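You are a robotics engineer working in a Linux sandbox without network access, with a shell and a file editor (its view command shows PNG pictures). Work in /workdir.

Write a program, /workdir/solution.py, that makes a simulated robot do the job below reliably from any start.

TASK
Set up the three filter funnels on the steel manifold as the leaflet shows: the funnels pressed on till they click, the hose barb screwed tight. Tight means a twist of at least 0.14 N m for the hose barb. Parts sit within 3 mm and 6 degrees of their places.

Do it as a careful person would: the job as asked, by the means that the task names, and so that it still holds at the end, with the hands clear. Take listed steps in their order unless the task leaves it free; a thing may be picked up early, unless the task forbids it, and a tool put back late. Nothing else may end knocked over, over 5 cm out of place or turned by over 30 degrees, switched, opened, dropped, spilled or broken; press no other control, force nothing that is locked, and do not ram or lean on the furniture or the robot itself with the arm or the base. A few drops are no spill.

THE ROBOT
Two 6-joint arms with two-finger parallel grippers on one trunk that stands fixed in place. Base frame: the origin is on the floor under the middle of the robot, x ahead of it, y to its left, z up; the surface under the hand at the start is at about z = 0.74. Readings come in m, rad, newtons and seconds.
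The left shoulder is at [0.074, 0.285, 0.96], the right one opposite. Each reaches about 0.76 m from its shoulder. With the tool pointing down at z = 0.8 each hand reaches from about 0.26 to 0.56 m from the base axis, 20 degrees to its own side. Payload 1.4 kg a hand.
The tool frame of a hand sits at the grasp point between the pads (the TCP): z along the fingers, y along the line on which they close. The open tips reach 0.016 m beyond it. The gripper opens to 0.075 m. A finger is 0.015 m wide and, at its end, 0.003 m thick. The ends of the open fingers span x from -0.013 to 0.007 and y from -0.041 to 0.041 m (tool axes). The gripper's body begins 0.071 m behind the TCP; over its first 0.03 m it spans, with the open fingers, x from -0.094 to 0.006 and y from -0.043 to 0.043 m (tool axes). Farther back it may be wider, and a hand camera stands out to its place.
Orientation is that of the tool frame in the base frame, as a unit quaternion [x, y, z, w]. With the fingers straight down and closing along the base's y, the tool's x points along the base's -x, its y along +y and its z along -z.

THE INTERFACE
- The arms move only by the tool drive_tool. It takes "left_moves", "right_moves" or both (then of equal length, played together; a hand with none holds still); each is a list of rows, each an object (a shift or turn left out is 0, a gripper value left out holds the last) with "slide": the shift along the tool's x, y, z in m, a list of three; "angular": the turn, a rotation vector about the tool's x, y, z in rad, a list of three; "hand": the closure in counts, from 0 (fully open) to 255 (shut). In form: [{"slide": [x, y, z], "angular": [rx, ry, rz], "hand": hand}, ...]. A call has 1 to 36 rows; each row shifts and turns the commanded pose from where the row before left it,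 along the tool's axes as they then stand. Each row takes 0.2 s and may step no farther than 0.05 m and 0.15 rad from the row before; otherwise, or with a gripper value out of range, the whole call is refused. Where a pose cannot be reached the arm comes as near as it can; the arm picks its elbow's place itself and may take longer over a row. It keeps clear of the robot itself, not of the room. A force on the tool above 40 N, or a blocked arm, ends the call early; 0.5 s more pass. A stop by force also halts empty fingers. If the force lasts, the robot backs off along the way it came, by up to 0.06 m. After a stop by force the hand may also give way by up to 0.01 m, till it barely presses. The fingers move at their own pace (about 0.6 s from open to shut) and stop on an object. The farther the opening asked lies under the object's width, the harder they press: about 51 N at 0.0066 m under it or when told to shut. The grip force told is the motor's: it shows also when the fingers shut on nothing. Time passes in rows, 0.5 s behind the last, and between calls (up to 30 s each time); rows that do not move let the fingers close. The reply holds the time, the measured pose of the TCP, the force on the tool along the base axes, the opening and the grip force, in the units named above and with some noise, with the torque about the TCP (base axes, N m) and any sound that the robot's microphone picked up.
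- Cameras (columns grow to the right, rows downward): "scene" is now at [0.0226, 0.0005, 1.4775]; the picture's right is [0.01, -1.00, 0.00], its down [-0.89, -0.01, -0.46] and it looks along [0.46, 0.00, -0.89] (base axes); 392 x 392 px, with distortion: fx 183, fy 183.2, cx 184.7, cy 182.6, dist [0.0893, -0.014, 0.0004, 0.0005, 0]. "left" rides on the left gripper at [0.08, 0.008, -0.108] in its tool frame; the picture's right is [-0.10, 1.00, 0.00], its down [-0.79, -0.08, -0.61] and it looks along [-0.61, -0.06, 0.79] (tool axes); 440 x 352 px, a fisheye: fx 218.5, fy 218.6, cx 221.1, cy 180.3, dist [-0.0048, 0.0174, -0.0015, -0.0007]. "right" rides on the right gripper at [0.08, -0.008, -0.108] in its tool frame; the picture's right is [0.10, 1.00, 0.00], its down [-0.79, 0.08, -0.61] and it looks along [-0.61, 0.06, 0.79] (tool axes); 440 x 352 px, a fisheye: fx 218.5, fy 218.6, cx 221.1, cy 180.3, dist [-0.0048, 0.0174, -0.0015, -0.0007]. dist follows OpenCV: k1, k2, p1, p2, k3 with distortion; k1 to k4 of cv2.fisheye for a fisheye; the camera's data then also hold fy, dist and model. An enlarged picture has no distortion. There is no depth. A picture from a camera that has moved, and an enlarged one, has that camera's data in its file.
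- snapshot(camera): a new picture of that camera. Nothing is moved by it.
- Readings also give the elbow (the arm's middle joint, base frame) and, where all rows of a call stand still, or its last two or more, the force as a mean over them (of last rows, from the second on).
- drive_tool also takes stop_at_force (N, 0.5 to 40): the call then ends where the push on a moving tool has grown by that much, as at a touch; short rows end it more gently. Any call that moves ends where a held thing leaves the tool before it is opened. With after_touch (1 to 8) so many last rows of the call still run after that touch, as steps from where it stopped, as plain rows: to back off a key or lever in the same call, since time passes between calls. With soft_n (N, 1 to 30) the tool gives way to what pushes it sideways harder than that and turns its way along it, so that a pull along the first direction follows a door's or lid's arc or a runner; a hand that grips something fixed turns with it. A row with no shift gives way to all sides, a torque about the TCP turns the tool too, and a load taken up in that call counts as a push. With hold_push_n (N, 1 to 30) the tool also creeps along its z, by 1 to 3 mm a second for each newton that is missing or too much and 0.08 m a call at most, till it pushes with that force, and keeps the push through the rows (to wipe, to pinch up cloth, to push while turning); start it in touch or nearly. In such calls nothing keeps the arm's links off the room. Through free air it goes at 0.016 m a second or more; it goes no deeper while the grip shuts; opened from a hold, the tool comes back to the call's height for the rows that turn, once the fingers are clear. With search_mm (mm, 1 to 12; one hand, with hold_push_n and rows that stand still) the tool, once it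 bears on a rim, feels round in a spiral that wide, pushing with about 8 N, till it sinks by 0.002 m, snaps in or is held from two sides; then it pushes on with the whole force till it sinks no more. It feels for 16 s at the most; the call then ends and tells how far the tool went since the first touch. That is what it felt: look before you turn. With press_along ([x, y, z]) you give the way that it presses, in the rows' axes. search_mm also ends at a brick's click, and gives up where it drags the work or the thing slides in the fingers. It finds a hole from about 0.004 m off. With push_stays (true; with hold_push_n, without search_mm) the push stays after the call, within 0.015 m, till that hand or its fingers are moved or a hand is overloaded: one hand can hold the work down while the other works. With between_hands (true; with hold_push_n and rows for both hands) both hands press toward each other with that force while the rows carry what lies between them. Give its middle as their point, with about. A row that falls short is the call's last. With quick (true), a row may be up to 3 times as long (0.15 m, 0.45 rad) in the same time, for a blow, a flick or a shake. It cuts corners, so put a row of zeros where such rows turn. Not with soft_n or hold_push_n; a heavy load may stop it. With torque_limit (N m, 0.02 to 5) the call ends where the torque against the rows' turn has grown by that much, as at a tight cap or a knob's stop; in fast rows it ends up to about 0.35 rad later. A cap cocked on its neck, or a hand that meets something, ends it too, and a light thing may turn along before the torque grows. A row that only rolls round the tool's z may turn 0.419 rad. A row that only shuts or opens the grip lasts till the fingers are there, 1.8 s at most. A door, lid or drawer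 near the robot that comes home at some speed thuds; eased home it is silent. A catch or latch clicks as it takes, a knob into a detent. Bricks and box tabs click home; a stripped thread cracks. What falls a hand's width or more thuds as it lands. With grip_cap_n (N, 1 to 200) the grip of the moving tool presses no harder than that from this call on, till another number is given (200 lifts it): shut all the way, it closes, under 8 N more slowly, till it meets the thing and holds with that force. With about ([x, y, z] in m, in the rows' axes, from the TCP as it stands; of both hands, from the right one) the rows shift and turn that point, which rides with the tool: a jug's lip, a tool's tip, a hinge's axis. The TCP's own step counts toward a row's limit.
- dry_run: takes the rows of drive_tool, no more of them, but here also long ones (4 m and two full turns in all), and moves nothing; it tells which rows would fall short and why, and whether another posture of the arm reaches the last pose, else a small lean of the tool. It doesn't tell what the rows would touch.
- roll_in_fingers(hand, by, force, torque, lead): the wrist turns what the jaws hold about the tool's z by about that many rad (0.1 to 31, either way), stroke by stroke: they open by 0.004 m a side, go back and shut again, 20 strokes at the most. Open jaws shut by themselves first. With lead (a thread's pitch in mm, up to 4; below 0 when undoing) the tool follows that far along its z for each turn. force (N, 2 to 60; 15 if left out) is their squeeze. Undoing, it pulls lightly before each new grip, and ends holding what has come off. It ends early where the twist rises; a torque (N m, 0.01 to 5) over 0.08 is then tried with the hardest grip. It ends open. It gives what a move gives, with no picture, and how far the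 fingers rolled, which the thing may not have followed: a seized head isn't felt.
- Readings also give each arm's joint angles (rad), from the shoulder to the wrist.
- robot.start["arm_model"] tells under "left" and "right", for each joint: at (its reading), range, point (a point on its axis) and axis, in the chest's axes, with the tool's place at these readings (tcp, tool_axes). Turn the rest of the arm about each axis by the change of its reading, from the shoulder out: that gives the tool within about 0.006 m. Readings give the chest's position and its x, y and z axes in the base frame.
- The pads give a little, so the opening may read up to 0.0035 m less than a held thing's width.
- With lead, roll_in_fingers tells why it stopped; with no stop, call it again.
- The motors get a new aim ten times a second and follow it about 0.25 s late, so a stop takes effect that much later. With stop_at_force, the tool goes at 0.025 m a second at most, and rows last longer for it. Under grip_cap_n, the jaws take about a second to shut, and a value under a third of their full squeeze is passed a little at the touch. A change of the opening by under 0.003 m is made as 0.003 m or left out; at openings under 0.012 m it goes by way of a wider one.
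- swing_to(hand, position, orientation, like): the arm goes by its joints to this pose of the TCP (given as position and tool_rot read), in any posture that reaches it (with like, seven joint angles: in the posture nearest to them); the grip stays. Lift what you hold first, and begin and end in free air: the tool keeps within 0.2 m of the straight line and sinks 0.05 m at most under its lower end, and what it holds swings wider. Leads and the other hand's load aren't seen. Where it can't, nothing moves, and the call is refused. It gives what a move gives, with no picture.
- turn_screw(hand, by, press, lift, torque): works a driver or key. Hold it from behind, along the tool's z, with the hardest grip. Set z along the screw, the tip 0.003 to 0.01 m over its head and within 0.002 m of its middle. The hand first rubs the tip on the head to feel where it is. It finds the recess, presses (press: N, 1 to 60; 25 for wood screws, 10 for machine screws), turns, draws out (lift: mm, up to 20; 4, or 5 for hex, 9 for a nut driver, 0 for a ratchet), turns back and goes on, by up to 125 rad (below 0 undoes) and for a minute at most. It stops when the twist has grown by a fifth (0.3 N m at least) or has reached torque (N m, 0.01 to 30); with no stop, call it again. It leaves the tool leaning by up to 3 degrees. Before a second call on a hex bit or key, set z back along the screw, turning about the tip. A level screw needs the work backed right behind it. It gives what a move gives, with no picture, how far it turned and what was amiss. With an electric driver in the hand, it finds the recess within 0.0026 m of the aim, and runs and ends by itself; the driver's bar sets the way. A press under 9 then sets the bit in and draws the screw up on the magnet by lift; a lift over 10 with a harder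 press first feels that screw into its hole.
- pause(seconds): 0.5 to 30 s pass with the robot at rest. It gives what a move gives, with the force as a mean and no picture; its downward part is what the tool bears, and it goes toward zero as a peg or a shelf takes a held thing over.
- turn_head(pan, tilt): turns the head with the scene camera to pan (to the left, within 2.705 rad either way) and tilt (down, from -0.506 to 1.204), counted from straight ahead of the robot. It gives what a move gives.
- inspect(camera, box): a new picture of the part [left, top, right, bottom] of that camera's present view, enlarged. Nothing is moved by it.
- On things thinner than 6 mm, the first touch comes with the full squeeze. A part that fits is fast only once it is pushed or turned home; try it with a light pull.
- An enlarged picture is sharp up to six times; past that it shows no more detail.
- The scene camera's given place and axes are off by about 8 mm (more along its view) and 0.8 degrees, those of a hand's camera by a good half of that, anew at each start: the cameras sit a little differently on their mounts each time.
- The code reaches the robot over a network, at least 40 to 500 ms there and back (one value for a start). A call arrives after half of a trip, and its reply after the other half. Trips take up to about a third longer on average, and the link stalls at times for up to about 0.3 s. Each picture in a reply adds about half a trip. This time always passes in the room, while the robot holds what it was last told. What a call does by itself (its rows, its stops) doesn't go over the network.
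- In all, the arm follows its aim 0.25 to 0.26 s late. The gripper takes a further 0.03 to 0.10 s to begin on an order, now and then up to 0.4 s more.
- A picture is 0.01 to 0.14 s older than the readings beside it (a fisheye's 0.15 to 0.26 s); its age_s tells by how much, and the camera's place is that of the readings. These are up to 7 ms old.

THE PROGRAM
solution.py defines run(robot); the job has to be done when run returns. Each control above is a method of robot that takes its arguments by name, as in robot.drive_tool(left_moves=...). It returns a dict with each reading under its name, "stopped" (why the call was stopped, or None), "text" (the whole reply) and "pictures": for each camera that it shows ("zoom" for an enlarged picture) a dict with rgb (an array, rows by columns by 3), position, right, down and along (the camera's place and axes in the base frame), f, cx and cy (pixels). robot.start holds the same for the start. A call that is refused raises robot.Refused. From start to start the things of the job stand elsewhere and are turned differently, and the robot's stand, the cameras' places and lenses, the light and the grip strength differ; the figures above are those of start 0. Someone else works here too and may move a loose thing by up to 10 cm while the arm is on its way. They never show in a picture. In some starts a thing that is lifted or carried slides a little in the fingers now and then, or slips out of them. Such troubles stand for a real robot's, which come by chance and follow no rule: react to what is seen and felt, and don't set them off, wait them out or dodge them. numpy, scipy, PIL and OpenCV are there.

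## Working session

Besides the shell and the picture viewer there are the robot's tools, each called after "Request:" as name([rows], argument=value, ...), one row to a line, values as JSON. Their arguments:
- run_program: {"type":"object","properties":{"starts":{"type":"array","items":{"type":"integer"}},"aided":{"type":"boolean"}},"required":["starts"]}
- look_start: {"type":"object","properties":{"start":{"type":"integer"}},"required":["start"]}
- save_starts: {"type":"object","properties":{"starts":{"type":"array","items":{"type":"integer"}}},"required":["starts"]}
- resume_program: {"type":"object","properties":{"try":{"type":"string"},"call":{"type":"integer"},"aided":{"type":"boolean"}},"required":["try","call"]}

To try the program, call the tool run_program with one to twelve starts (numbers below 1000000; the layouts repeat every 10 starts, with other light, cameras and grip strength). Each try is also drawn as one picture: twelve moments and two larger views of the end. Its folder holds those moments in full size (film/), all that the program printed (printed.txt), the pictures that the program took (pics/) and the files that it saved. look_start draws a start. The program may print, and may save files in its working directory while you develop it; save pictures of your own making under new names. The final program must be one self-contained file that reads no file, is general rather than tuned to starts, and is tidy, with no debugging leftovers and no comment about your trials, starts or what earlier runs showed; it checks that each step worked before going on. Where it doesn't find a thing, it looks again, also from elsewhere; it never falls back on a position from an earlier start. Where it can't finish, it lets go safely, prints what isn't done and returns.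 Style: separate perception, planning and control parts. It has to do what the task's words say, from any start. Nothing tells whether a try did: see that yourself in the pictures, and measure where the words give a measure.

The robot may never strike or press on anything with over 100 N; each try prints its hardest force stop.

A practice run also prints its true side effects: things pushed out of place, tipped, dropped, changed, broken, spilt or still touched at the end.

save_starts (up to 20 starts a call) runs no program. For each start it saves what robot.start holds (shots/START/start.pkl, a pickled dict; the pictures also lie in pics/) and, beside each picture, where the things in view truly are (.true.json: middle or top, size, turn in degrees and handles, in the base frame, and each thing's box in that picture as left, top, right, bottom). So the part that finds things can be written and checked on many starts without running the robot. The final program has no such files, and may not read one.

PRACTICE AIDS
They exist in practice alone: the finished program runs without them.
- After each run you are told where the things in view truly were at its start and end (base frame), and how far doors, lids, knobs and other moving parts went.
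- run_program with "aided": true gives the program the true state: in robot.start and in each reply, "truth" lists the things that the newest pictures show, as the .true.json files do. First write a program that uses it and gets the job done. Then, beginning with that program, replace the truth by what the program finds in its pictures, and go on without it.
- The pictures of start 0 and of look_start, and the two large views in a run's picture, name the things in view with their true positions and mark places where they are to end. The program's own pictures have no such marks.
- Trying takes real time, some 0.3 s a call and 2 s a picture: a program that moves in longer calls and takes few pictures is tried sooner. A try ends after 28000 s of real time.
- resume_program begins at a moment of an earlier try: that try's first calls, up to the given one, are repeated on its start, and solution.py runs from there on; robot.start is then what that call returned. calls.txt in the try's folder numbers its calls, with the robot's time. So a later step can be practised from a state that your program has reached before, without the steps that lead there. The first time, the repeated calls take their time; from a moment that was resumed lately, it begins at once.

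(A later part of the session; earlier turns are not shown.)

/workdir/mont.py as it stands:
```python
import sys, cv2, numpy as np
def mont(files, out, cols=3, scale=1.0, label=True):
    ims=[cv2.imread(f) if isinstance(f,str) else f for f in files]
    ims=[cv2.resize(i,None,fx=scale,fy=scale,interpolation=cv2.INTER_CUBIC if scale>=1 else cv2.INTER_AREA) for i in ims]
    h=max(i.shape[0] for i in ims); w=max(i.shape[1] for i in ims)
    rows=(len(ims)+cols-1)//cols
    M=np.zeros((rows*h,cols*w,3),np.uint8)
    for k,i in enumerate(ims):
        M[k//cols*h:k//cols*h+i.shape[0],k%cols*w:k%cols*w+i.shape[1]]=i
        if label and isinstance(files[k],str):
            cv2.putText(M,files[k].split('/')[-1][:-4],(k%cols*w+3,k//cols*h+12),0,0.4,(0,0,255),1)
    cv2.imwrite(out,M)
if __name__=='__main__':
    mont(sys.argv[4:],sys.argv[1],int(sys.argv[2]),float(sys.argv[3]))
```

```bash
cd /workdir; cat > dev/s.sh <<'EOF'
#!/bin/bash
# short digest of runs: dev/s.sh 020
for d in runs/$1*; do echo "== $d"; grep -oE "^PICK.* t [0-9.]+|^PUT[^t]*tilt [0-9]+|Trying again.*|Going on.*|Not done.*|SITS False.*|The three.*|Traceback.*|HEARD [a-z]+" $d/printed.txt | sed -E 's/PICK (filter|funnel|hose) /\n/; s/ pitch//; s/\[[^]]*\]//; s/Trying again/!!/; s/HEARD //' | tr '\n' ' ' | sed -E 's/  +/ | /g' | cut -c1-${2:-2500}; echo; done
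EOF
chmod +x dev/s.sh; dev/s.sh 020; awk '/PICK filter funnel/{f=1} f' runs/020_start4/printed.txt | cut -c1-250 | head -120
```

```text
== runs/020_start0
 base right 40 | t 48.0 | base right 25 | t 84.0 | base right 15 | t 119.5 | support right 20 | t 159.6 | support left 20 | t 190.9 | support left 5 | t 228.8 | funnel right 66 | t 262.3 !!: the filter funnel doesn't go into its seat. snap | funnel right 54 | t 414.8 !!: the right hand has no free path. | funnel right 54 | t 419.0 !!: the right hand has no free path. | funnel right 54 | t 422.5 !!: the right hand has no free path. | funnel right 54 | t 425.9 !!: the right hand has no free path. | funnel right 54 | t 429.4 !!: the right hand has no free path. | funnel right 54 | t 433.0 !!: the right hand has no free path. | funnel right 54 | t 436.5 !!: the right hand has no free path. | funnel right 54 | t 440.1 !!: the right hand has no free path. | funnel right 54 | t 443.7 !!: the right hand has no free path. | funnel right 54 | t 447.0 !!: the right hand has no free path. | funnel right 54 | t 450.6 !!: the right hand has no free path. | funnel right 54 | t 453.9 !!: the right hand has no free path. PUT | tilt 0 Not done: 2 of 3 x filter funnel not in place. Not done: 3 of 3 x funnel lid not in place. Not done: 1 of 1 x hose barb not in place. Not done: the hose barb isn't screwed tight. 

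== runs/020_start4
 base right 30 | t 39.5 !!: the right arm stopped short: stopped in row 7 (right hand): the held thing left the tool; the commanded pose is now the measured one. | base right 30 | t 63.5 | base right 20 | t 94.6 | base right 45 | t 123.7 | support left 15 | t 151.4 | support right 15 | t 186.7 !!: the filter support doesn't go into its seat. !!: the filter support doesn't go into its seat. PUT | tilt 0 | support left 40 | t 297.1 | support left 25 | t 341.5 | funnel right 54 | t 378.2 !!: the filter funnel doesn't go into its seat. !!: the filter funnel doesn't go into its seat. PUT | tilt 0 | funnel left 42 | t 493.1 snap | funnel right 60 | t 553.3 snap | funnel right -48 | t 640.1 !!: something is in the way of the fingers at the filter funnel. | funnel right -54 | t 652.4 !!: something is in the way of the fingers at the filter funnel. | funnel right -48 | t 662.6 !!: the filter funnel doesn't show in the fingers. !!: the filter funnel doesn't show in the fingers. PUT | tilt 91 | funnel right -48 | t 702.0 !!: the filter funnel doesn't show in the fingers. !!: the filter funnel doesn't show in the fingers. PUT | tilt 91 | funnel right -48 | t 738.6 !!: the filter funnel doesn't show in the fingers. !!: the filter funnel doesn't show in the fingers. PUT | tilt 91 | funnel right -48 | t 775.0 PUT | tilt 0 Not done: 1 of 3 x filter funnel not in place. Not done: 3 of 3 x funnel lid not in place. Not done: 1 of 1 x hose barb not in place. Not done: the hose barb isn't screwed tight. 

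PICK filter funnel right pitch 54 [ 413.1 -361.1  776.0] t 378.2 
   pic 79 right | all q0.79 s6 | all q0.79 s1 
   pic 80 right 
      confirm 80 filter funnel True q0.89 s0 t0.98 [ 412.7 -360.9  776.9] tilt 90 
    settle  err [0.5 3.8 0.2] F [ 0.0 -0.7  0.3] w71.8 [ -7   2 -12  14  10 -13] 
    shut  30 F [-0.4  0.3  0.1] w52.9 [-7  0 -6  4 10 -5] 
INSERT 0.1 
   pic 81 right | all q0.88 s3 | all q0.88 s0 
   pic 82 right | fold q0.92 s1 | base q0.83 s0 t1.00 | port q0.85 s0 t0.97 | nnel q0.86 s1 t1.00 [ 1.7 -0.1  1.3] [-0.0 -0.8] h 44.3 
    settle off [ 0.5  3.0 23.7] tilt [-0.2 -0.2] err [0.4 2.9 3.6] F [ 0.4 -0.3 -1.2] w52.9 [ -3  -4  11 -11   0  -1] 
   pic 83 right | fold q0.80 s1 | base q0.83 s1 t0.94 | port q0.82 s1 t0.95 | nnel q0.85 s0 t1.00 h 24.0 
    settle off [-0.5  3.9 14.2] tilt [-0.3 -0.4] err [-0.7  3.6  3.7] F [ 0.5 -0.1 -0.9] w52.9 [-5 -1  5 -6  2 -4] 
    settle off [-0.7  3.6 24.6] tilt [-0.3 -0.5] err [-0.9  3.3  4.5] F [-0.4 -0.1 -0.3] w52.9 [-4  1  5 -9  0 -5] 
   pic 84 right | fold q0.81 s1 | base q0.85 s1 t0.97 | port q0.80 s0 t0.95 | nnel q0.86 s0 t1.00 h 24.8 
    settle off [-1.8  1.9 13.3] tilt [ 0.1 -0.2] err [-1.7  1.7  2.8] F [ 0.6  0.0 -0.1] w52.9 [ -2   3   0 -11   5  -4] 
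    settle off [ 0.6  4.5 25.5] tilt [-0.3 -0.5] err [0.4 4.2 5.5] F [-0.4  0.7 -0.2] w52.9 [ -5  -2  15 -13   1  -2] 
   pic 85 right | fold q0.80 s2 | base q0.84 s0 t0.96 | port q0.83 s1 t0.97 | nnel q0.88 s0 t1.00 h 25.8 
    settle off [ 2.3  4.3 19.1] tilt [-0.4 -0.5] err [-0.0  3.9  8.6] F [-1.1  0.2 -0.5] w52.9 [ -5   5  14 -17  -1  -4] 
    settle off [ 0.3  3.3 26.1] tilt [-0.1 -0.5] err [0.2 3.0 6.1] F [-0.5  0.2  0.1] w52.9 [ -2   1  13 -17   7  -3] 
   pic 86 right | fold q0.81 s0 | base q0.84 s0 t0.95 | port q0.81 s0 t0.98 | nnel q0.88 s0 t1.00 h 26.2 
    settle off [-1.5  5.9 17.3] tilt [-0.3 -0.7] err [-0.7  3.7  6.8] F [ 0.8  0.1 -0.3] w52.9 [ -5   4   8 -13  -2  -8] 
    settle off [-1.1  5.0 23.7] tilt [-0.1 -0.5] err [-1.1  4.7  3.7] F [ 0.3  0.9 -0.1] w52.9 [ -4  -4  13 -15   1  -7] 
   pic 87 right | fold q0.83 s0 | base q0.84 s0 t0.94 | port q0.85 s1 t0.94 | nnel q0.86 s0 t1.00 h 23.7 
    settle off [-2.2  3.5 15.6] tilt [-0.1 -0.5] err [-1.3  4.9  5.1] F [-0.2 -1.3 -0.5] w52.9 [ -4   0  11 -14   4  -3] Trying again: the filter funnel doesn't go into its seat.

INSERT 0.1 
   pic 88 right | all q0.82 s2 | all q0.83 s0 
   pic 89 right | fold q0.85 s0 | base q0.83 s0 t1.00 | port q0.80 s1 t1.00 | nnel q0.89 s0 t1.00 h 38.4 
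    settle off [-1.8  3.2 24.7] tilt [ 0.1 -0.3] err [-1.8  3.0  4.6] F [ 0.0 -0.3 -1.3] w52.9 [ -5   3   4 -11   0  -7] 
   pic 90 right | fold q0.86 s4 [-1.1  1.1 -0.1] [0.1 0.1] | base q0.81 s1 t0.96 | port q0.86 s1 t0.93 | nnel q0.91 s0 t1.00 h 24.5 
    settle off [-1.1  4.4 16.7] tilt [-0.2 -0.5] err [-1.2  4.0  6.2] F [-0.6 -1.0 -0.6] w52.9 [-6  5  3 -5 -3 -9] 
    settle off [ 0.1  2.9 24.9] tilt [-0.2 -0.5] err [-0.0  2.6  4.8] F [-0.5  0.1 -0.8] w52.9 [-3  2  3 -3  0 -6] 
   pic 91 right | fold q0.78 s1 | base q0.82 s0 t0.96 | port q0.82 s0 t0.92 | nnel q0.92 s0 t1.00 h 25.2 
    settle off [-1.6  2.8 14.6] tilt [-0.1 -0.3] err [-1.6  2.5  4.1] F [-1.1 -0.8 -0.9] w52.9 [-6  5 -2 -5 -3 -7] 
    settle off [-0.5  3.7 25.0] tilt [-0.3 -0.5] err [-0.7  3.4  5.0] F [ 0.3 -0.2 -0.1] w52.9 [ -6   3   1  -2  -4 -10] 
   pic 92 right | fold q0.79 s1 | base q0.79 s0 t0.97 | port q0.74 s0 t0.93 | nnel q0.91 s0 t0.99 h 24.8 
    settle off [-0.2  3.6 15.5] tilt [-0.3 -0.5] err [-2.3  3.3  4.9] F [-0.4  0.6 -0.4] w52.9 [ -5   9  -9   4  -5 -11] 
    settle off [-1.4  3.6 27.4] tilt [-0.2 -0.5] err [-1.5  3.2  7.4] F [ 0.2  0.3 -1.1] w52.9 [-6  9  1 -7 -2 -8] 
   pic 93 right | fold q0.82 s0 | base q0.83 s0 t0.96 | port q0.77 s0 t0.90 | nnel q0.91 s0 t0.99 h 27.4 
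    settle off [-1.6  6.2 14.9] tilt [-0.2 -0.5] err [-0.7  4.2  4.4] F [-1.0 -0.5  0.1] w52.9 [ -6   0   4  -2  -4 -11] 
    settle off [-0.7  3.7 24.8] tilt [-0.1 -0.6] err [-0.7  3.3  4.8] F [ 0.1  0.0 -1.2] w52.9 [ -4   3   1   0  -1 -11] 
   pic 94 right | fold q0.76 s1 | base q0.82 s0 t0.93 | port q0.77 s0 t0.92 | nnel q0.92 s0 t0.99 h 24.6 
    settle off [-2.5  2.3 14.0] tilt [-0.0 -0.2] err [-1.5  3.8  3.5] F [-0.5  0.5 -1.4] w52.9 [-6 -1  5 -7 -3 -7] Trying again: the filter funnel doesn't go into its seat.

PUT [ 356.1 -215.1  748.0] tilt 0 
   pic 95 right | all q0.70 s3 | all q0.70 s0 
   pic 96 right | nnel q0.92 s0 t0.98 
    settle  err [0.6 2.5 0.7] F [ 0.4  0.0 -0.7] w52.9 [ -9   0   2  -6  -9 -13] 
PICK filter funnel left pitch 42 [ 357.6 -212.4  784.1] t 493.1 
   pic 97 left | all q0.84 s2 | all q0.84 s0 
   pic 98 left 
      confirm 98 filter funnel True q0.86 s0 t0.97 [ 357.7 -213.2  784.1] tilt 0 
    settle  err [ 1.3  1.9 -1.7] F [ 0.1 -0.6 -0.1] w72.2 [-4  1 -8  6  1 -4] 
    shut  30 F [-0.1  0.3 -0.1] w53.3 [-4 -1 -4  1 -1 -4] 
INSERT 0.1 
   pic 99 left | all q0.86 s2 | all q0.86 s0 
   pic 100 left | fold q0.90 s2 | base q0.89 s1 t0.99 | port q0.92 s1 t0.98 | nnel q0.90 s0 t1.00 h 37.0 
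    settle off [-0.6  1.8 19.5] tilt [-0.1 -0.1] err [-0.6  1.7 -0.5] F [-0.3  0.7 -0.3] w53.3 [-2  1 -9  0  1 -4] 
   pic 101 left | fold q0.89 s5 [-0.9 -1.0  0.1] [-0.1  0.1] | base q0.90 s0 t0.97 | port q0.92 s0 t0.72 | nnel q0.88 s0 t1.00 h 19.7 
    settle off [0.2 2.1 9.9] tilt [-0.0 -0.1] err [ 0.2  2.0 -0.6] F [-0.9  0.3 -0.4] w53.3 [-3 -1 -6 -2 -1 -3] 
    settle off [ 5.9 -0.4  8.2] tilt [-1.4  0.6] err [ 5.0 -0.1  8.1] F [-0.9  0.1  0.8] w53.3 [-5  9  3  5  0 -2] 
    settle off [ 0.4  2.4 19.7] tilt [-0.1  0.0] err [ 0.3  2.4 -0.3] F [-0.5  0.3 -0.3] w53.3 [-5  0 -8  0  0 -1] 
   pic 102 left | fold q0.90 s2 | base q0.91 s1 t1.00 | port q0.89 s2 t0.73 | nnel q0.89 s0 t1.00 [-0.6  0.0  0.0] [0.1 1.0] h 19.4 
    settle off [ 0.6  2.8 10.7] tilt [-0.1 -0.0] err [0.5 2.7 0.2] F [0.1 0.4 0.3] w52.9 [-4  1 -7 -1  2 -1] 
    settle off [2.7 0.9 1.3] tilt [-0.5  0.0] err [2.3 0.9 1.3] F [ 0.7  0.3 -0.5] w52.9 [ 1 -2  0  1  5  0] 
    press off [2.2 1.6 0.5] tilt [-0.4 -0.1] 3.0 F [-0.4 -0.1  3.8] w52.9 [-1 15 11 32  1 -3] 
    press off [ 1.7  2.3 -0.1] tilt [-0.2 -0.2] 6.5 F [-0.6 -0.2  5.6] w52.9 [-2 37 28 74  3 -1] 
    press off [ 1.5  2.7 -1.1] tilt [-0.2 -0.3] 10.0 F [-0.8  0.0 10.6] w52.9 [ -1  56  44 120   5  -1] HEARD snap 
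    press off [-0.2  3.3 -3.2] tilt [ 0.2 -0.4] 13.5 F [-0.8  0.3 14.7] w52.9 [ -1  78  58 161   4  -1] 
    press off [ 2.5  1.7 -0.1] tilt [-0.4 -0.0] 0 F [-0.1 -0.7 -1.0] w52.9 [-2  0  2  1 -4  1] 
    press off [2.2 1.1 0.0] tilt [-0.2  0.2] 0 F [-0.6 -0.2 -1.3] w52.9 [-2 -3  0 -7 -6 -2] 
   pic 103 left | fold q0.88 s0 | base q0.89 s1 t0.90 | nnel q0.87 s1 t1.00 [-1.6 -1.4 -0.4] [0.2 0.5] h -0.3 
    SITS True [ 0.7 -0.5 -0.3] [ 0.2 -0.2] 
PICK filter funnel right pitch 60 [ 269.0 -328.9  774.4] t 553.3 
   pic 104 right | all q0.81 s1 | all q0.81 s0 
   pic 105 right 
      confirm 105 filter funnel True q0.88 s0 t0.98 [ 269.4 -328.5  775.1] tilt 89 
    settle  err [ 1.4 -2.4  1.2] F [-0.2 -0.5  0.4] w72.2 [ 8  3  4 -2 -2 -1] 
    shut  30 F [ 0.2 -0.1 -0.1] w52.9 [ 7  3  4 -2 -2  0] 
INSERT 0.0 
   pic 106 right | all q0.82 s3 | all q0.82 s0 
   pic 107 right | fold q0.84 s0 | base q0.85 s0 t0.97 | port q0.80 s0 t1.00 | nnel q0.87 s2 t0.98 [ 1.1 -0.2 -3.1] [-0.1 -1.5] h 36.4 
    settle off [ 3.5 -4.6 20.8] tilt [-0.1  0.2] err [ 3.4 -4.4  0.8] F [-0.4  0.8  0.3] w52.9 [ 10  -2   1 -10   0   4] 
   pic 108 right | fold q0.82 s0 | base q0.79 s1 t0.94 | port q0.87 s0 t0.95 | nnel q0.85 s0 t1.00 h 20.7 
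    settle off [ 2.7 -3.3 11.0] tilt [-0.2  0.0] err [ 2.6 -3.3  0.5] F [0.4 0.3 0.0] w52.9 [ 8 -2 -3 -4  0  2] 
    settle off [ 6.0 -0.4  7.6] tilt [-1.2 -0.8] err [ 5.1 -1.0  7.5] F [-0.7 -0.2  0.7] w52.9 [8 5 0 8 2 2] 
    settle off [ 2.2 -4.3 20.6] tilt [-0.1  0.0] err [ 2.1 -4.2  0.6] F [0.5 0.1 0.5] w52.9 [10  1 -7 -4  0  3] 
   pic 109 right | fold q0.81 s0 | base q0.82 s1 t0.94 | port q0.86 s0 t0.95 | nnel q0.85 s0 t0.99 h 20.8 
    settle off [ 1.3 -4.0 10.6] tilt [ 0.1 -0.2] err [ 1.4 -4.1  0.1] F [-0.1 -0.4  0.2] w52.9 [ 9  1 -8 -4  5 -2] 
    settle off [ 5.3 -1.4  7.7] tilt [-1.0 -0.6] err [ 4.5 -1.9  7.6] F [-1.0  0.2  0.7] w52.9 [ 7  9  0  0 -3  0] 
    settle off [ 2.1 -3.4 20.3] tilt [0.0 0.2] err [ 2.1 -3.3  0.3] F [ 0.4 -0.5  0.3] w52.9 [  7  -2  -1 -11   0   3] 
   pic 110 right | fold q0.82 s1 | base q0.79 s4 t0.94 | port q0.82 s1 t0.92 | nnel q0.85 s0 t1.00 h 20.5 
    settle off [ 2.8 -1.8 10.6] tilt [ 0.2 -0.0] err [ 1.0 -1.8  0.1] F [0.2 0.4 0.5] w52.9 [  8  -2  -1 -10   5   0] 
    settle off [5.7 0.2 7.9] tilt [-1.1 -0.9] err [ 4.8 -0.5  7.8] F [0.0 0.2 0.5] w52.9 [ 6  6  0  8  2 -1] 
    settle off [ 2.3 -3.4 20.4] tilt [-0.0  0.1] err [ 2.3 -3.3  0.4] F [-0.2  0.0 -0.5] w52.9 [ 8 -2 -1 -8  0  3] 
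   pic 111 right | fold q0.79 s7 [-1.4  1.7 -0.2] [0.1 0.1] | base q0.80 s1 t0.94 | port q0.86 s0 t0.93 | nnel q0.85 s0 t0.99 h 20.6 
    settle off [ 1.4 -3.7 10.4] tilt [-0.0  0.2] err [ 2.4 -5.2 -0.1] F [ 0.7  1.0 -0.1] w52.9 [ 7  0 -6 -7 -4 -1] 
    settle off [ 1.7 -1.7  1.5] tilt [-0.2 -0.3] err [ 1.5 -1.9  1.5] F [-0.1  0.3 -0.3] w52.9 [ 7  1 -6  0  5  0] 
    press off [ 1.0 -1.9  0.6] tilt [-0.0 -0.3] 3.0 F [0.8 0.9 1.3] w52.9 [ 3 17 12 43  3  0] 
    press off [ 0.3 -2.2 -0.5] tilt [ 0.0 -0.4] 6.5 F [0.5 0.9 5.2] w52.9 [  2  40  25 109  -1  -1] 
    press off [-0.2 -2.7 -1.8] tilt [ 0.2 -0.3] 10.0 F [0.2 0.5 9.3] w52.9 [  1  62  47 161  -5   1] 
    press off [-1.7 -3.9 -4.0] tilt [ 0.2 -0.1] 13.5 F [-0.1  0.2 13.2] w52.9 [  0  87  57 227  -8   1] 
    press off [-3.4 -5.2 -6.7] tilt [ 0.2 -0.0] 17.0 F [-0.6  0.4 16.6] w52.9 [  2 109  70 291  -7   2] 
    press off [ -5.1  -6.1 -12.4] tilt [0.7 0.2] 20.5 F [-1.1 -0.1 20.1] w52.9 [  3 122  95 343  -6   0] HEARD snap 
    press off [ -5.9  -7.3 -14.9] tilt [0.4 0.4] 24.0 F [-0.3  1.4 23.1] w52.9 [  2 152 104 409 -11   3] 
    press off [ 2.3 -0.5 -0.5] tilt [-1.7 -1.8] 0 F [-0.5  0.7  1.0] w52.9 [ 5 10  2 29 15 -6] 
    press off [ 2.5 -0.1  0.0] tilt [-1.7 -2.1] 0 F [ 0.2  0.6 -0.3] w52.9 [ 2 -2 -3 -4  7 -1] 
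    press off [2.6 0.1 0.3] tilt [-1.6 -2.3] 0 F [ 0.2  1.0 -0.7] w52.9 [ 2 -2 -2 -6  5 -1] 
   pic 112 right | fold q0.84 s0 | base q0.72 s0 t0.91 | nnel q0.86 s3 t0.95 [-2.5  1.6 -0.4] [-1.2  3.1] h -0.1 
    SITS True [-0.2 -0.1 -0.1] [0.3 0.3] 
PICK filter funnel right pitch -48 [ 503.9 -430.5  768.1] t 640.1 
   pic 113 right | all q0.75 s3 | all q0.75 s0 
   pic 114 right 
      confirm 114 filter funnel True q0.90 s0 t0.70 [ 504.0 -429.3  769.5] tilt 91 
    settle  err [-3.2 -4.6 -0.9] F [ 1.1 -0.7 -0.7] w71.8 [12  1 -4  0 -1  0] Trying again: something is in the way of the fingers at the filter funnel.

PICK filter funnel right pitch -54 [ 504.0 -429.3  769.5] t 652.4 
   pic 115 right | all q0.73 s2 | all q0.73 s0 
   pic 116 right 
      confirm 116 filter funnel True q0.88 s0 t0.86 [ 503.8 -429.7  769.9] tilt 90 
```

```bash
cd /workdir; grep -n "clip" tmp/src_old/g_ctrl.py
```

```text
51:        self.aim = self.tool.q + np.clip(self.aim - self.tool.q, -self.FRICTION, self.FRICTION)
```

```bash
cd /workdir && grep -E "^PICK|settle  err" runs/020_start4/printed.txt runs/020_start0/printed.txt -h | cut -c1-110 | paste - - | awk '{$1=$1};1' | cut -c1-170 | head -40; awk '/t 186.7/{f=1} f' runs/020_start4/printed.txt | cut -c1-200 | head -22; sed -n 32,44p runs/020_start4/printed.txt | cut -c1-250
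```

```text
PICK filter base right pitch 30 [ 398.1 -253.8 769.9] t 39.5 settle err [-1.1 0.2 -1.3] F [-0.4 0.7 0.3] w72.2 [-3 -3 0 -1 -5 -4]
PICK filter base right pitch 30 [ 434.1 -216.1 769.3] t 63.5 settle err [-0.8 0.5 -2.0] F [0.6 0.2 0.1] w74.7 [ 0 -6 -1 2 3 0]
PICK filter base right pitch 20 [ 268.9 -219.0 769.6] t 94.6 settle err [-0.2 1.3 -3.1] F [-0.7 0.0 0.1] w72.2 [ -3 -15 -3 16 4 -4]
PICK filter base right pitch 45 [ 578.3 -227.1 769.9] t 123.7 settle err [ 0.4 1.4 -2.4] F [0.0 0.5 0.3] w72.2 [-2 -7 0 9 0 -6]
PICK filter support left pitch 15 [268.2 33.8 757.6] t 151.4 settle err [ 1.3 0.2 -1.5] F [-1.4 -0.1 0.6] w58.1 [-4 -9 6 -2 0 0]
PICK filter support right pitch 15 [ 385.0 -170.4 758.0] t 186.7 settle err [0.6 2.6 1.8] F [ 0.5 0.4 -0.2] w57.0 [-3 2 5 -5 7 0]
settle err [0.2 3.6 3.0] F [-0.6 -0.3 -0.1] w38.9 [ -7 6 6 -10 4 -7] PICK filter support left pitch 40 [ 355.2 -154.8 760.7] t 297.1
settle err [ 0.3 0.0 -2.5] F [-0.4 -0.2 1.0] w59.6 [-4 -7 4 0 0 1] PICK filter support left pitch 25 [284.6 99.6 757.8] t 341.5
settle err [ 1.2 1.3 -3.0] F [-0.2 0.3 -0.3] w59.6 [ -3 -12 2 6 5 0] PICK filter funnel right pitch 54 [ 413.1 -361.1 776.0] t 378.2
settle err [0.5 3.8 0.2] F [ 0.0 -0.7 0.3] w71.8 [ -7 2 -12 14 10 -13] settle err [0.6 2.5 0.7] F [ 0.4 0.0 -0.7] w52.9 [ -9 0 2 -6 -9 -13]
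PICK filter funnel left pitch 42 [ 357.6 -212.4 784.1] t 493.1 settle err [ 1.3 1.9 -1.7] F [ 0.1 -0.6 -0.1] w72.2 [-4 1 -8 6 1 -4]
PICK filter funnel right pitch 60 [ 269.0 -328.9 774.4] t 553.3 settle err [ 1.4 -2.4 1.2] F [-0.2 -0.5 0.4] w72.2 [ 8 3 4 -2 -2 -1]
PICK filter funnel right pitch -48 [ 503.9 -430.5 768.1] t 640.1 settle err [-3.2 -4.6 -0.9] F [ 1.1 -0.7 -0.7] w71.8 [12 1 -4 0 -1 0] Trying again: something is in th
PICK filter funnel right pitch -54 [ 504.0 -429.3 769.5] t 652.4 settle err [-4.1 -6.5 -0.2] F [-0.4 0.9 0.4] w71.8 [ 12 5 -10 2 -1 6] Trying again: something is
PICK filter funnel right pitch -48 [ 503.8 -429.7 769.9] t 662.6 settle err [-2.1 1.1 -2.1] F [-0.8 0.1 -1.3] w71.8 [ 3 -1 -5 -1 1 2]
settle err [-0.3 -2.2 0.9] F [-0.1 0.1 -0.1] w53.3 [ 8 2 -4 -8 3 1] PICK filter funnel right pitch -48 [ 438.4 -276.8 776.8] t 702.0
settle err [-1.5 -3.0 -0.1] F [-1.0 0.1 -0.1] w72.2 [ 1 4 -3 -6 -7 -3] settle err [ 0.0 -1.8 1.1] F [-0.5 0.2 -0.8] w52.9 [ 3 3 -3 -6 -2 0]
PICK filter funnel right pitch -48 [ 437.9 -276.5 776.9] t 738.6 settle err [-2.7 -2.4 0.0] F [-1.1 0.3 0.2] w71.8 [ 6 6 -9 -2 2 5]
settle err [ 2.4 -1.4 1.8] F [ 0.6 -1.2 -0.1] w52.9 [ 6 -1 0 -1 4 0] PICK filter funnel right pitch -48 [ 441.0 -276.0 777.5] t 775.0
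settle err [-0.7 -1.2 -0.1] F [-0.7 0.5 -0.6] w71.8 [ 3 1 -4 3 -1 -2] settle err [-1.0 0.4 1.8] F [-0.4 0.4 -0.2] w53.3 [ 2 5 -9 4 0 0] Not done: 1 of 3 x filter funnel
PICK filter base right pitch 40 [ 481.5 -213.7 770.1] t 48.0 settle err [ 0.2 -0.7 -0.0] F [-0.1 0.2 0.7] w71.8 [ 0 -2 6 -10 2 4]
PICK filter base right pitch 25 [ 357.4 -216.6 770.1] t 84.0 settle err [1.5 0.7 0.8] F [ 0.1 0.7 -1.4] w71.8 [-1 -2 8 -7 0 2]
PICK filter base right pitch 15 [ 253.1 -250.0 769.8] t 119.5 settle err [3.3 0.7 0.9] F [0.5 0.9 0.1] w71.8 [ 1 -3 8 0 2 4]
PICK filter support right pitch 20 [314.8 -66.1 757.7] t 159.6 settle err [1.6 0.3 1.4] F [ 1.3 -0.4 1.0] w57.8 [ 2 2 3 -3 0 3]
PICK filter support left pitch 20 [359.7 179.5 758.0] t 190.9 settle err [-0.6 -0.8 0.1] F [ 0.8 0.4 -0.9] w58.1 [ 0 1 -1 1 3 0]
PICK filter support left pitch 5 [242.9 173.6 749.9] t 228.8 settle err [0.1 0.6 0.7] F [ 0.3 0.6 -1.2] w58.1 [ 1 3 -1 -4 3 -3]
PICK filter funnel right pitch 66 [ 272.9 -365.8 769.4] t 262.3 settle err [ 2.7 -0.1 0.3] F [-0.8 -0.5 0.6] w71.8 [-4 -4 10 -4 5 2]
PICK filter funnel right pitch 54 [ 494.2 -411.0 768.2] t 414.8 Trying again: the right hand has no free path PICK filter funnel right pitch 54 [ 494.2 -411.0 768.2] t 41
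PICK filter funnel right pitch 54 [ 494.2 -411.0 768.2] t 422.5 Trying again: the right hand has no free path PICK filter funnel right pitch 54 [ 494.2 -411.0 768.2] t 42
PICK filter funnel right pitch 54 [ 494.2 -411.0 768.2] t 429.4 Trying again: the right hand has no free path PICK filter funnel right pitch 54 [ 494.2 -411.0 768.2] t 43
PICK filter funnel right pitch 54 [ 494.2 -411.0 768.2] t 436.5 Trying again: the right hand has no free path PICK filter funnel right pitch 54 [ 494.2 -411.0 768.2] t 44
PICK filter funnel right pitch 54 [ 494.2 -411.0 768.2] t 443.7 Trying again: the right hand has no free path PICK filter funnel right pitch 54 [ 494.2 -411.0 768.2] t 44
PICK filter funnel right pitch 54 [ 494.2 -411.0 768.2] t 450.6 Trying again: the right hand has no free path PICK filter funnel right pitch 54 [ 494.2 -411.0 768.2] t 45
settle err [-1.2 -0.1 0.3] F [ 0.5 -0.1 0.4] w71.8 [ 2 -6 10 -15 4 8] settle err [ 0.2 -0.9 0.9] F [0.7 0.2 0.1] w53.6 [ 8 6 -2 -12 12 3] Not done: 2 of 3 x filter fun
PICK filter support right pitch 15 [ 385.0 -170.4  758.0] t 186.7 
   pic 47 right | all q0.85 s3 | all q0.85 s0 
   pic 48 right 
      confirm 48 filter support True q0.99 s0 t0.97 [ 385.1 -170.4  758.1] tilt 0 
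    settle  err [0.6 2.6 1.8] F [ 0.5  0.4 -0.2] w57.0 [-3  2  5 -5  7  0] 
    shut  30 F [-0.4 -0.1  0.1] w38.5 [ 0  5  2  0  9 -3] 
INSERT -0.1 
   pic 49 right | all q0.88 s1 | all q0.88 s0 
   pic 50 right | fold q0.87 s2 | base q0.87 s4 t1.00 | port q0.91 s1 t0.95 [ 1.8 -0.1  0.3] [-0.1 -0.3] h 38.9 
    settle off [ 0.7  3.0 20.7] tilt [-0.3 -0.8] err [0.5 2.6 3.7] F [ 1.1 -0.2  0.2] w38.5 [-1  6  2  1  9 -2] 
   pic 51 right | fold q0.92 s4 [ 0.9 -0.9  0.1] [-0.1 -0.1] | base q0.81 s1 t1.00 | port q0.93 s0 t0.97 h 20.9 
    settle off [ 0.4  3.1 12.0] tilt [-0.3 -0.6] err [0.2 2.8 4.5] F [-0.2  0.2 -0.5] w38.5 [-2  6  5 -3  7  2] 
    settle off [ 1.0  3.0 20.8] tilt [-0.3 -0.7] err [0.8 2.6 3.7] F [ 0.5 -0.2  0.0] w38.5 [ 0  4  5  0 10  3] 
   pic 52 right | fold q0.92 s0 | base q0.84 s0 t1.00 | port q0.92 s0 t0.97 h 21.3 
    settle off [ 0.6  2.0 10.9] tilt [-0.2 -0.5] err [0.5 1.7 3.4] F [ 0.2  0.1 -0.7] w38.5 [-2  5  4 -2  6 -3] 
    settle off [ 0.2  2.2 19.4] tilt [-0.1 -0.5] err [0.1 2.0 2.4] F [1.1 0.2 1.1] w38.5 [-1  3  3 -1  7  1] 
   pic 53 right | fold q0.91 s2 | base q0.82 s1 t1.00 | port q0.88 s0 t0.98 h 19.4 
    settle off [ 2.4  3.6 11.3] tilt [-0.2 -0.6] err [0.3 3.2 3.8] F [ 0.5 -0.4  0.3] w38.9 [-2  4  7 -4  8  0] 
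    settle off [-0.1  2.3 20.0] tilt [ 0.0 -0.5] err [-0.1  2.0  3.1] F [ 0.4 -0.2  0.5] w38.9 [-1  1  9 -8  7  0] 
   pic 54 right | fold q0.85 s5 | base q0.85 s1 t0.99 | port q0.88 s0 t0.97 h 20.5 
    settle off [-0.6  3.9 12.6] tilt [-0.3 -0.7] err [0.3 1.8 5.1] F [0.2 0.2 0.1] w38.9 [-1  9  3 -4  9 -4] 
    settle off [ 0.3  3.5 19.8] tilt [-0.2 -0.5] err [0.2 3.2 2.8] F [-1.0 -0.7 -1.2] w38.9 [-3  1  8 -5  5 -1] 
   pic 17 right | all q0.84 s3 | all q0.84 s0 
   pic 18 right | all q0.84 s4 | all q0.84 s0 
PICK filter base right pitch 30 [ 398.1 -253.8  769.9] t 39.5 
   pic 19 right | all q0.84 s3 | all q0.84 s0 
   pic 20 right 
      confirm 20 filter base True q0.83 s0 t0.98 [ 397.5 -252.5  770.5] tilt 1 
    settle  err [-1.1  0.2 -1.3] F [-0.4  0.7  0.3] w72.2 [-3 -3  0 -1 -5 -4] 
    shut  30 F [-0.1 -0.1 -0.0] w52.5 [-4 -4  1 -2 -5 -5] 
INSERT 0.1 Trying again: the right arm stopped short: stopped in row 7 (right hand): the held thing left the tool; the commanded pose is now the measured one.

   pic 21 scene 
   pic 22 scene | all q0.95 s0 
      confirm 22 filter base True q0.95 s0 t1.00 [ 434.1 -216.1  769.3] tilt 1 
```

```bash
cd /workdir && cat dev/lib.py dev/v1.py | head -70; sed -n 1,95p src/d_pic.py; OMP_NUM_THREADS=1 python3 dev/v1.py 020_start4 4 -0.6 114 144 107 112 2>&1 | tail -1
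```

```text
import glob, pickle, sys, time
sys.path.insert(0,'/workdir')
from mont import mont
for f in sorted(glob.glob('/workdir/src/*.py')):
    exec(compile(open(f).read(), f, 'exec'))
np.set_printoptions(suppress=True, precision=2, linewidth=200)
def draw(picture, sightings, zs=None, im=None, colour=(0,0,255), scale=2):
    if im is None: im = cv2.resize(picture.rgb[..., ::-1], None, fx=scale, fy=scale, interpolation=cv2.INTER_CUBIC)
    for k, s in enumerate(sightings):
        if not len(s.points): continue
        u, n = s.project(np.zeros(6) if zs is None else zs[k])
        for p in (u + .5) * scale - .5:
            cv2.circle(im, (int(p[0]*16), int(p[1]*16)), 14, colour, -1, cv2.LINE_AA, 4)
    return im
def overlay(w, name, picture, scale=2, extra=()):
    return draw(picture, [w.sight(name, picture, t) for t in w.things() + list(extra)], scale=scale)
def DEBUG(*a): pass
def surveyed(n):
    d=pickle.load(open(f'/workdir/runs/007_start{n}/log.pkl','rb')); st=d['log'][0]
    w=World(st); P=[Picture(p) for p in d['pics']]
    for side,sg in SIDES.items():
        w.tools[side].follow(w.tools[side].arm.joints(frame([0.16,0.56*sg,0.97])@spin(2,69*sg*DEG)@spin(1,np.pi)))
    w.find_fixtures('scene',P[6])
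    spots=[carry(w.board.pose,[x,y,0]) for x in (-0.11,0.1) for y in (-0.45,-0.23,-0.01,0.21,0.43)]
    for p in P[7:]:
        f=w.fit('scene',p,[w.manifold,w.board])
        if f: w.accept(f)
    w.find_parts('scene',list(zip(P[7:],spots)),0.125)
    return w
exec(open('/workdir/dev/lib.py').read())
# v1.py run cols scale idx...   (negative scale: no overlay)
P=pickle.load(open(glob.glob('/workdir/runs/%s*'%sys.argv[1])[0]+'/log.pkl','rb'))
SH={k.name:k.shape for k in STEPS}; SH.update(manifold=manifold_shape(),board=board_shape())
sc=float(sys.argv[3]); ims=[]
for i in sys.argv[4:]:
    d=P[int(i)]; p=Picture(dict(d,rgb=d["rgb"] if d["rgb"].ndim==3 else cv2.imdecode(d["rgb"],1),position=[0,0,0],right=EX,down=EY,along=UP))
    fing=[(sh,T@frame(e*w/2*EY)) for T,w in d['tools'].values() for e,sh in FINGERS.items()]
    S=[Sighting(p,d['cam'],SH[n],T,[(SH[m],U) for m,_,U in d['things'] if U is not T and m!='board']+fing,7) for n,_,T in d['things']] if sc>0 else []
    im=draw(p,S,scale=abs(sc)); cv2.putText(im,'%s %s'%(i,d['tag']),(3,14),0,.5,(0,160,0),1); ims.append(im)
mont(ims,'/workdir/tmp/a.png',int(sys.argv[2]))


# ----------------------------------------------------------------------------
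# Perception
# ----------------------------------------------------------------------------
class Picture:
    """One picture with its lens; points are given in the camera's own frame."""

    COLOURS = ("blue", "amber", "white", "dark")

    def __init__(self, data):
        self.rgb = np.ascontiguousarray(data["rgb"])
        self.size = np.array(self.rgb.shape[1::-1])
        self.f = np.array([data["f"], data.get("fy", data["f"])])
        self.centre = np.array([data["cx"], data["cy"]])
        self.model, self.dist = data.get("model"), data.get("dist")
        axes = np.array([data["right"], data["down"], data["along"]]).T
        self.told = frame(data["position"], Rotation.from_matrix(axes).as_matrix())
        self._slopes, self._edge_maps, self._colour_maps, self.grain = None, {}, None, None

    def project(self, X):
        if self.model == "fisheye":
            r = np.hypot(X[..., 0], X[..., 1]) + 1e-12
            t = np.arctan2(r, X[..., 2])
            bend = np.polyval([*self.dist[3::-1], 1], np.minimum(t * t, 2.0))
            xy = X[..., :2] * (t * bend / r)[..., None]
        else:
            xy = X[..., :2] / np.maximum(X[..., 2:], 1e-4)
            if self.model:
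                k1, k2, p1, p2, k3 = self.dist
                r2 = np.minimum((xy * xy).sum(-1, keepdims=True), 4.0)
                lean = np.array([p2, p1])
                xy = xy * (np.polyval([k3, k2, k1, 1], r2) + 2 * (xy @ lean)[..., None]) + r2 * lean
        return xy * self.f + self.centre

    def shows(self, u, margin=3):
        inside = ((u > margin) & (u < self.size - 1 - margin)).all(-1)
        if self.model == "fisheye":
            inside &= norm((u - self.centre) / self.f, axis=-1) < 1.0
        return inside

    def colour_maps(self):
        """How well each pixel matches each of the COLOURS, from 0 to 1."""
        if self._colour_maps is None:
            r, g, b = cv2.split(cv2.GaussianBlur(self.rgb.astype(np.float32), (0, 0), 1) + 8)
            cold = (b - r) / (b + r)
            self._colour_maps = np.array([ramp(cold, 0.05, 0.28), ramp(-cold, 0.12, 0.25),
                                          ramp(-abs(cold + 0.03), -0.17, -0.1) * ramp(g, 70, 120),
                                          ramp(-g, -170, -110) * ramp(-cold, -0.3, -0.15)])
        return self._colour_maps

    def slopes(self):
        """Colour gradients (brightness and two colour differences) along columns and rows."""
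        if self._slopes is None:
            mix = np.float32([[0.3, 0.45, 0.25], [0.7, -0.7, 0], [0.35, 0.35, -0.7]])
            im = cv2.GaussianBlur(cv2.transform(self.rgb.astype(np.float32), mix), (0, 0), 0.7)
            self._slopes = [cv2.Sobel(im, -1, *d, scale=0.125) for d in ((1, 0), (0, 1))]
            power = (self._slopes[0] ** 2 + self._slopes[1] ** 2).sum(-1)[::3, ::3]
            self.grain = max(0.5, float(np.sqrt(np.percentile(power, 40))))
        return self._slopes

    def edge_peaks(self, u, normals, reach):
        """Offsets along each normal at which an edge may lie, and their merit from 0 to 1."""
        at = (u[:, None] + np.arange(-reach - 1, reach + 2)[:, None] * normals[:, None]).astype(np.float32)
        gx, gy = (cv2.remap(g, at, None, cv2.INTER_LINEAR) for g in self.slopes())
        nx, ny = normals[:, :1, None], normals[:, 1:, None]
        across, along = norm(gx * nx + gy * ny, axis=-1), norm(gy * nx - gx * ny, axis=-1)
        before, mid, after = across[:, :-2], across[:, 1:-1], across[:, 2:]
        peak = (mid > before) & (mid >= after)
        fine = peak * 0.5 * (after - before) / np.maximum(2 * mid - before - after, 1e-6)
        return np.arange(-reach, reach + 1) + fine, peak * self._merit(mid, along[:, 1:-1])

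    def _merit(self, across, along):
        clean = np.maximum(across - 1.5 * along - 0.7 * self.grain, 0)
        return clean / (clean + 1.5 * self.grain + 1)

    def edge_maps(self, shrink):
        """Edge merit for each of eight directions, at a reduced size."""
        if shrink not in self._edge_maps:
            gx, gy = self.slopes()
            xx, xy, yy = (np.einsum("ijk,ijk->ij", a, b) for a, b in ((gx, gx), (gx, gy), (gy, gy)))
            turns = [(float(np.cos(a)), float(np.sin(a))) for a in np.arange(8) * np.pi / 8]
            power = [np.sqrt(np.abs(xx * c * c + xy * 2 * c * s + yy * s * s)) for c, s in turns]
            maps = [self._merit(power[k], power[k - 4]) for k in range(8)]
            maps = [cv2.GaussianBlur(m, (0, 0), 0.8 * shrink)[::shrink, ::shrink] for m in maps]
            self._edge_maps[shrink] = np.minimum(np.array(maps) * (0.7 + 0.3 * shrink), 0.8)
        return self._edge_maps[shrink]


def direction_bins(normals):
    return np.round(np.arctan2(normals[:, 1], normals[:, 0]) * 8 / np.pi).astype(int) % 8


def slide_template(maps, layers, u, reach):
    """The sum of maps[layer] over the points u, for every shift of up to `reach` pixels."""
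```

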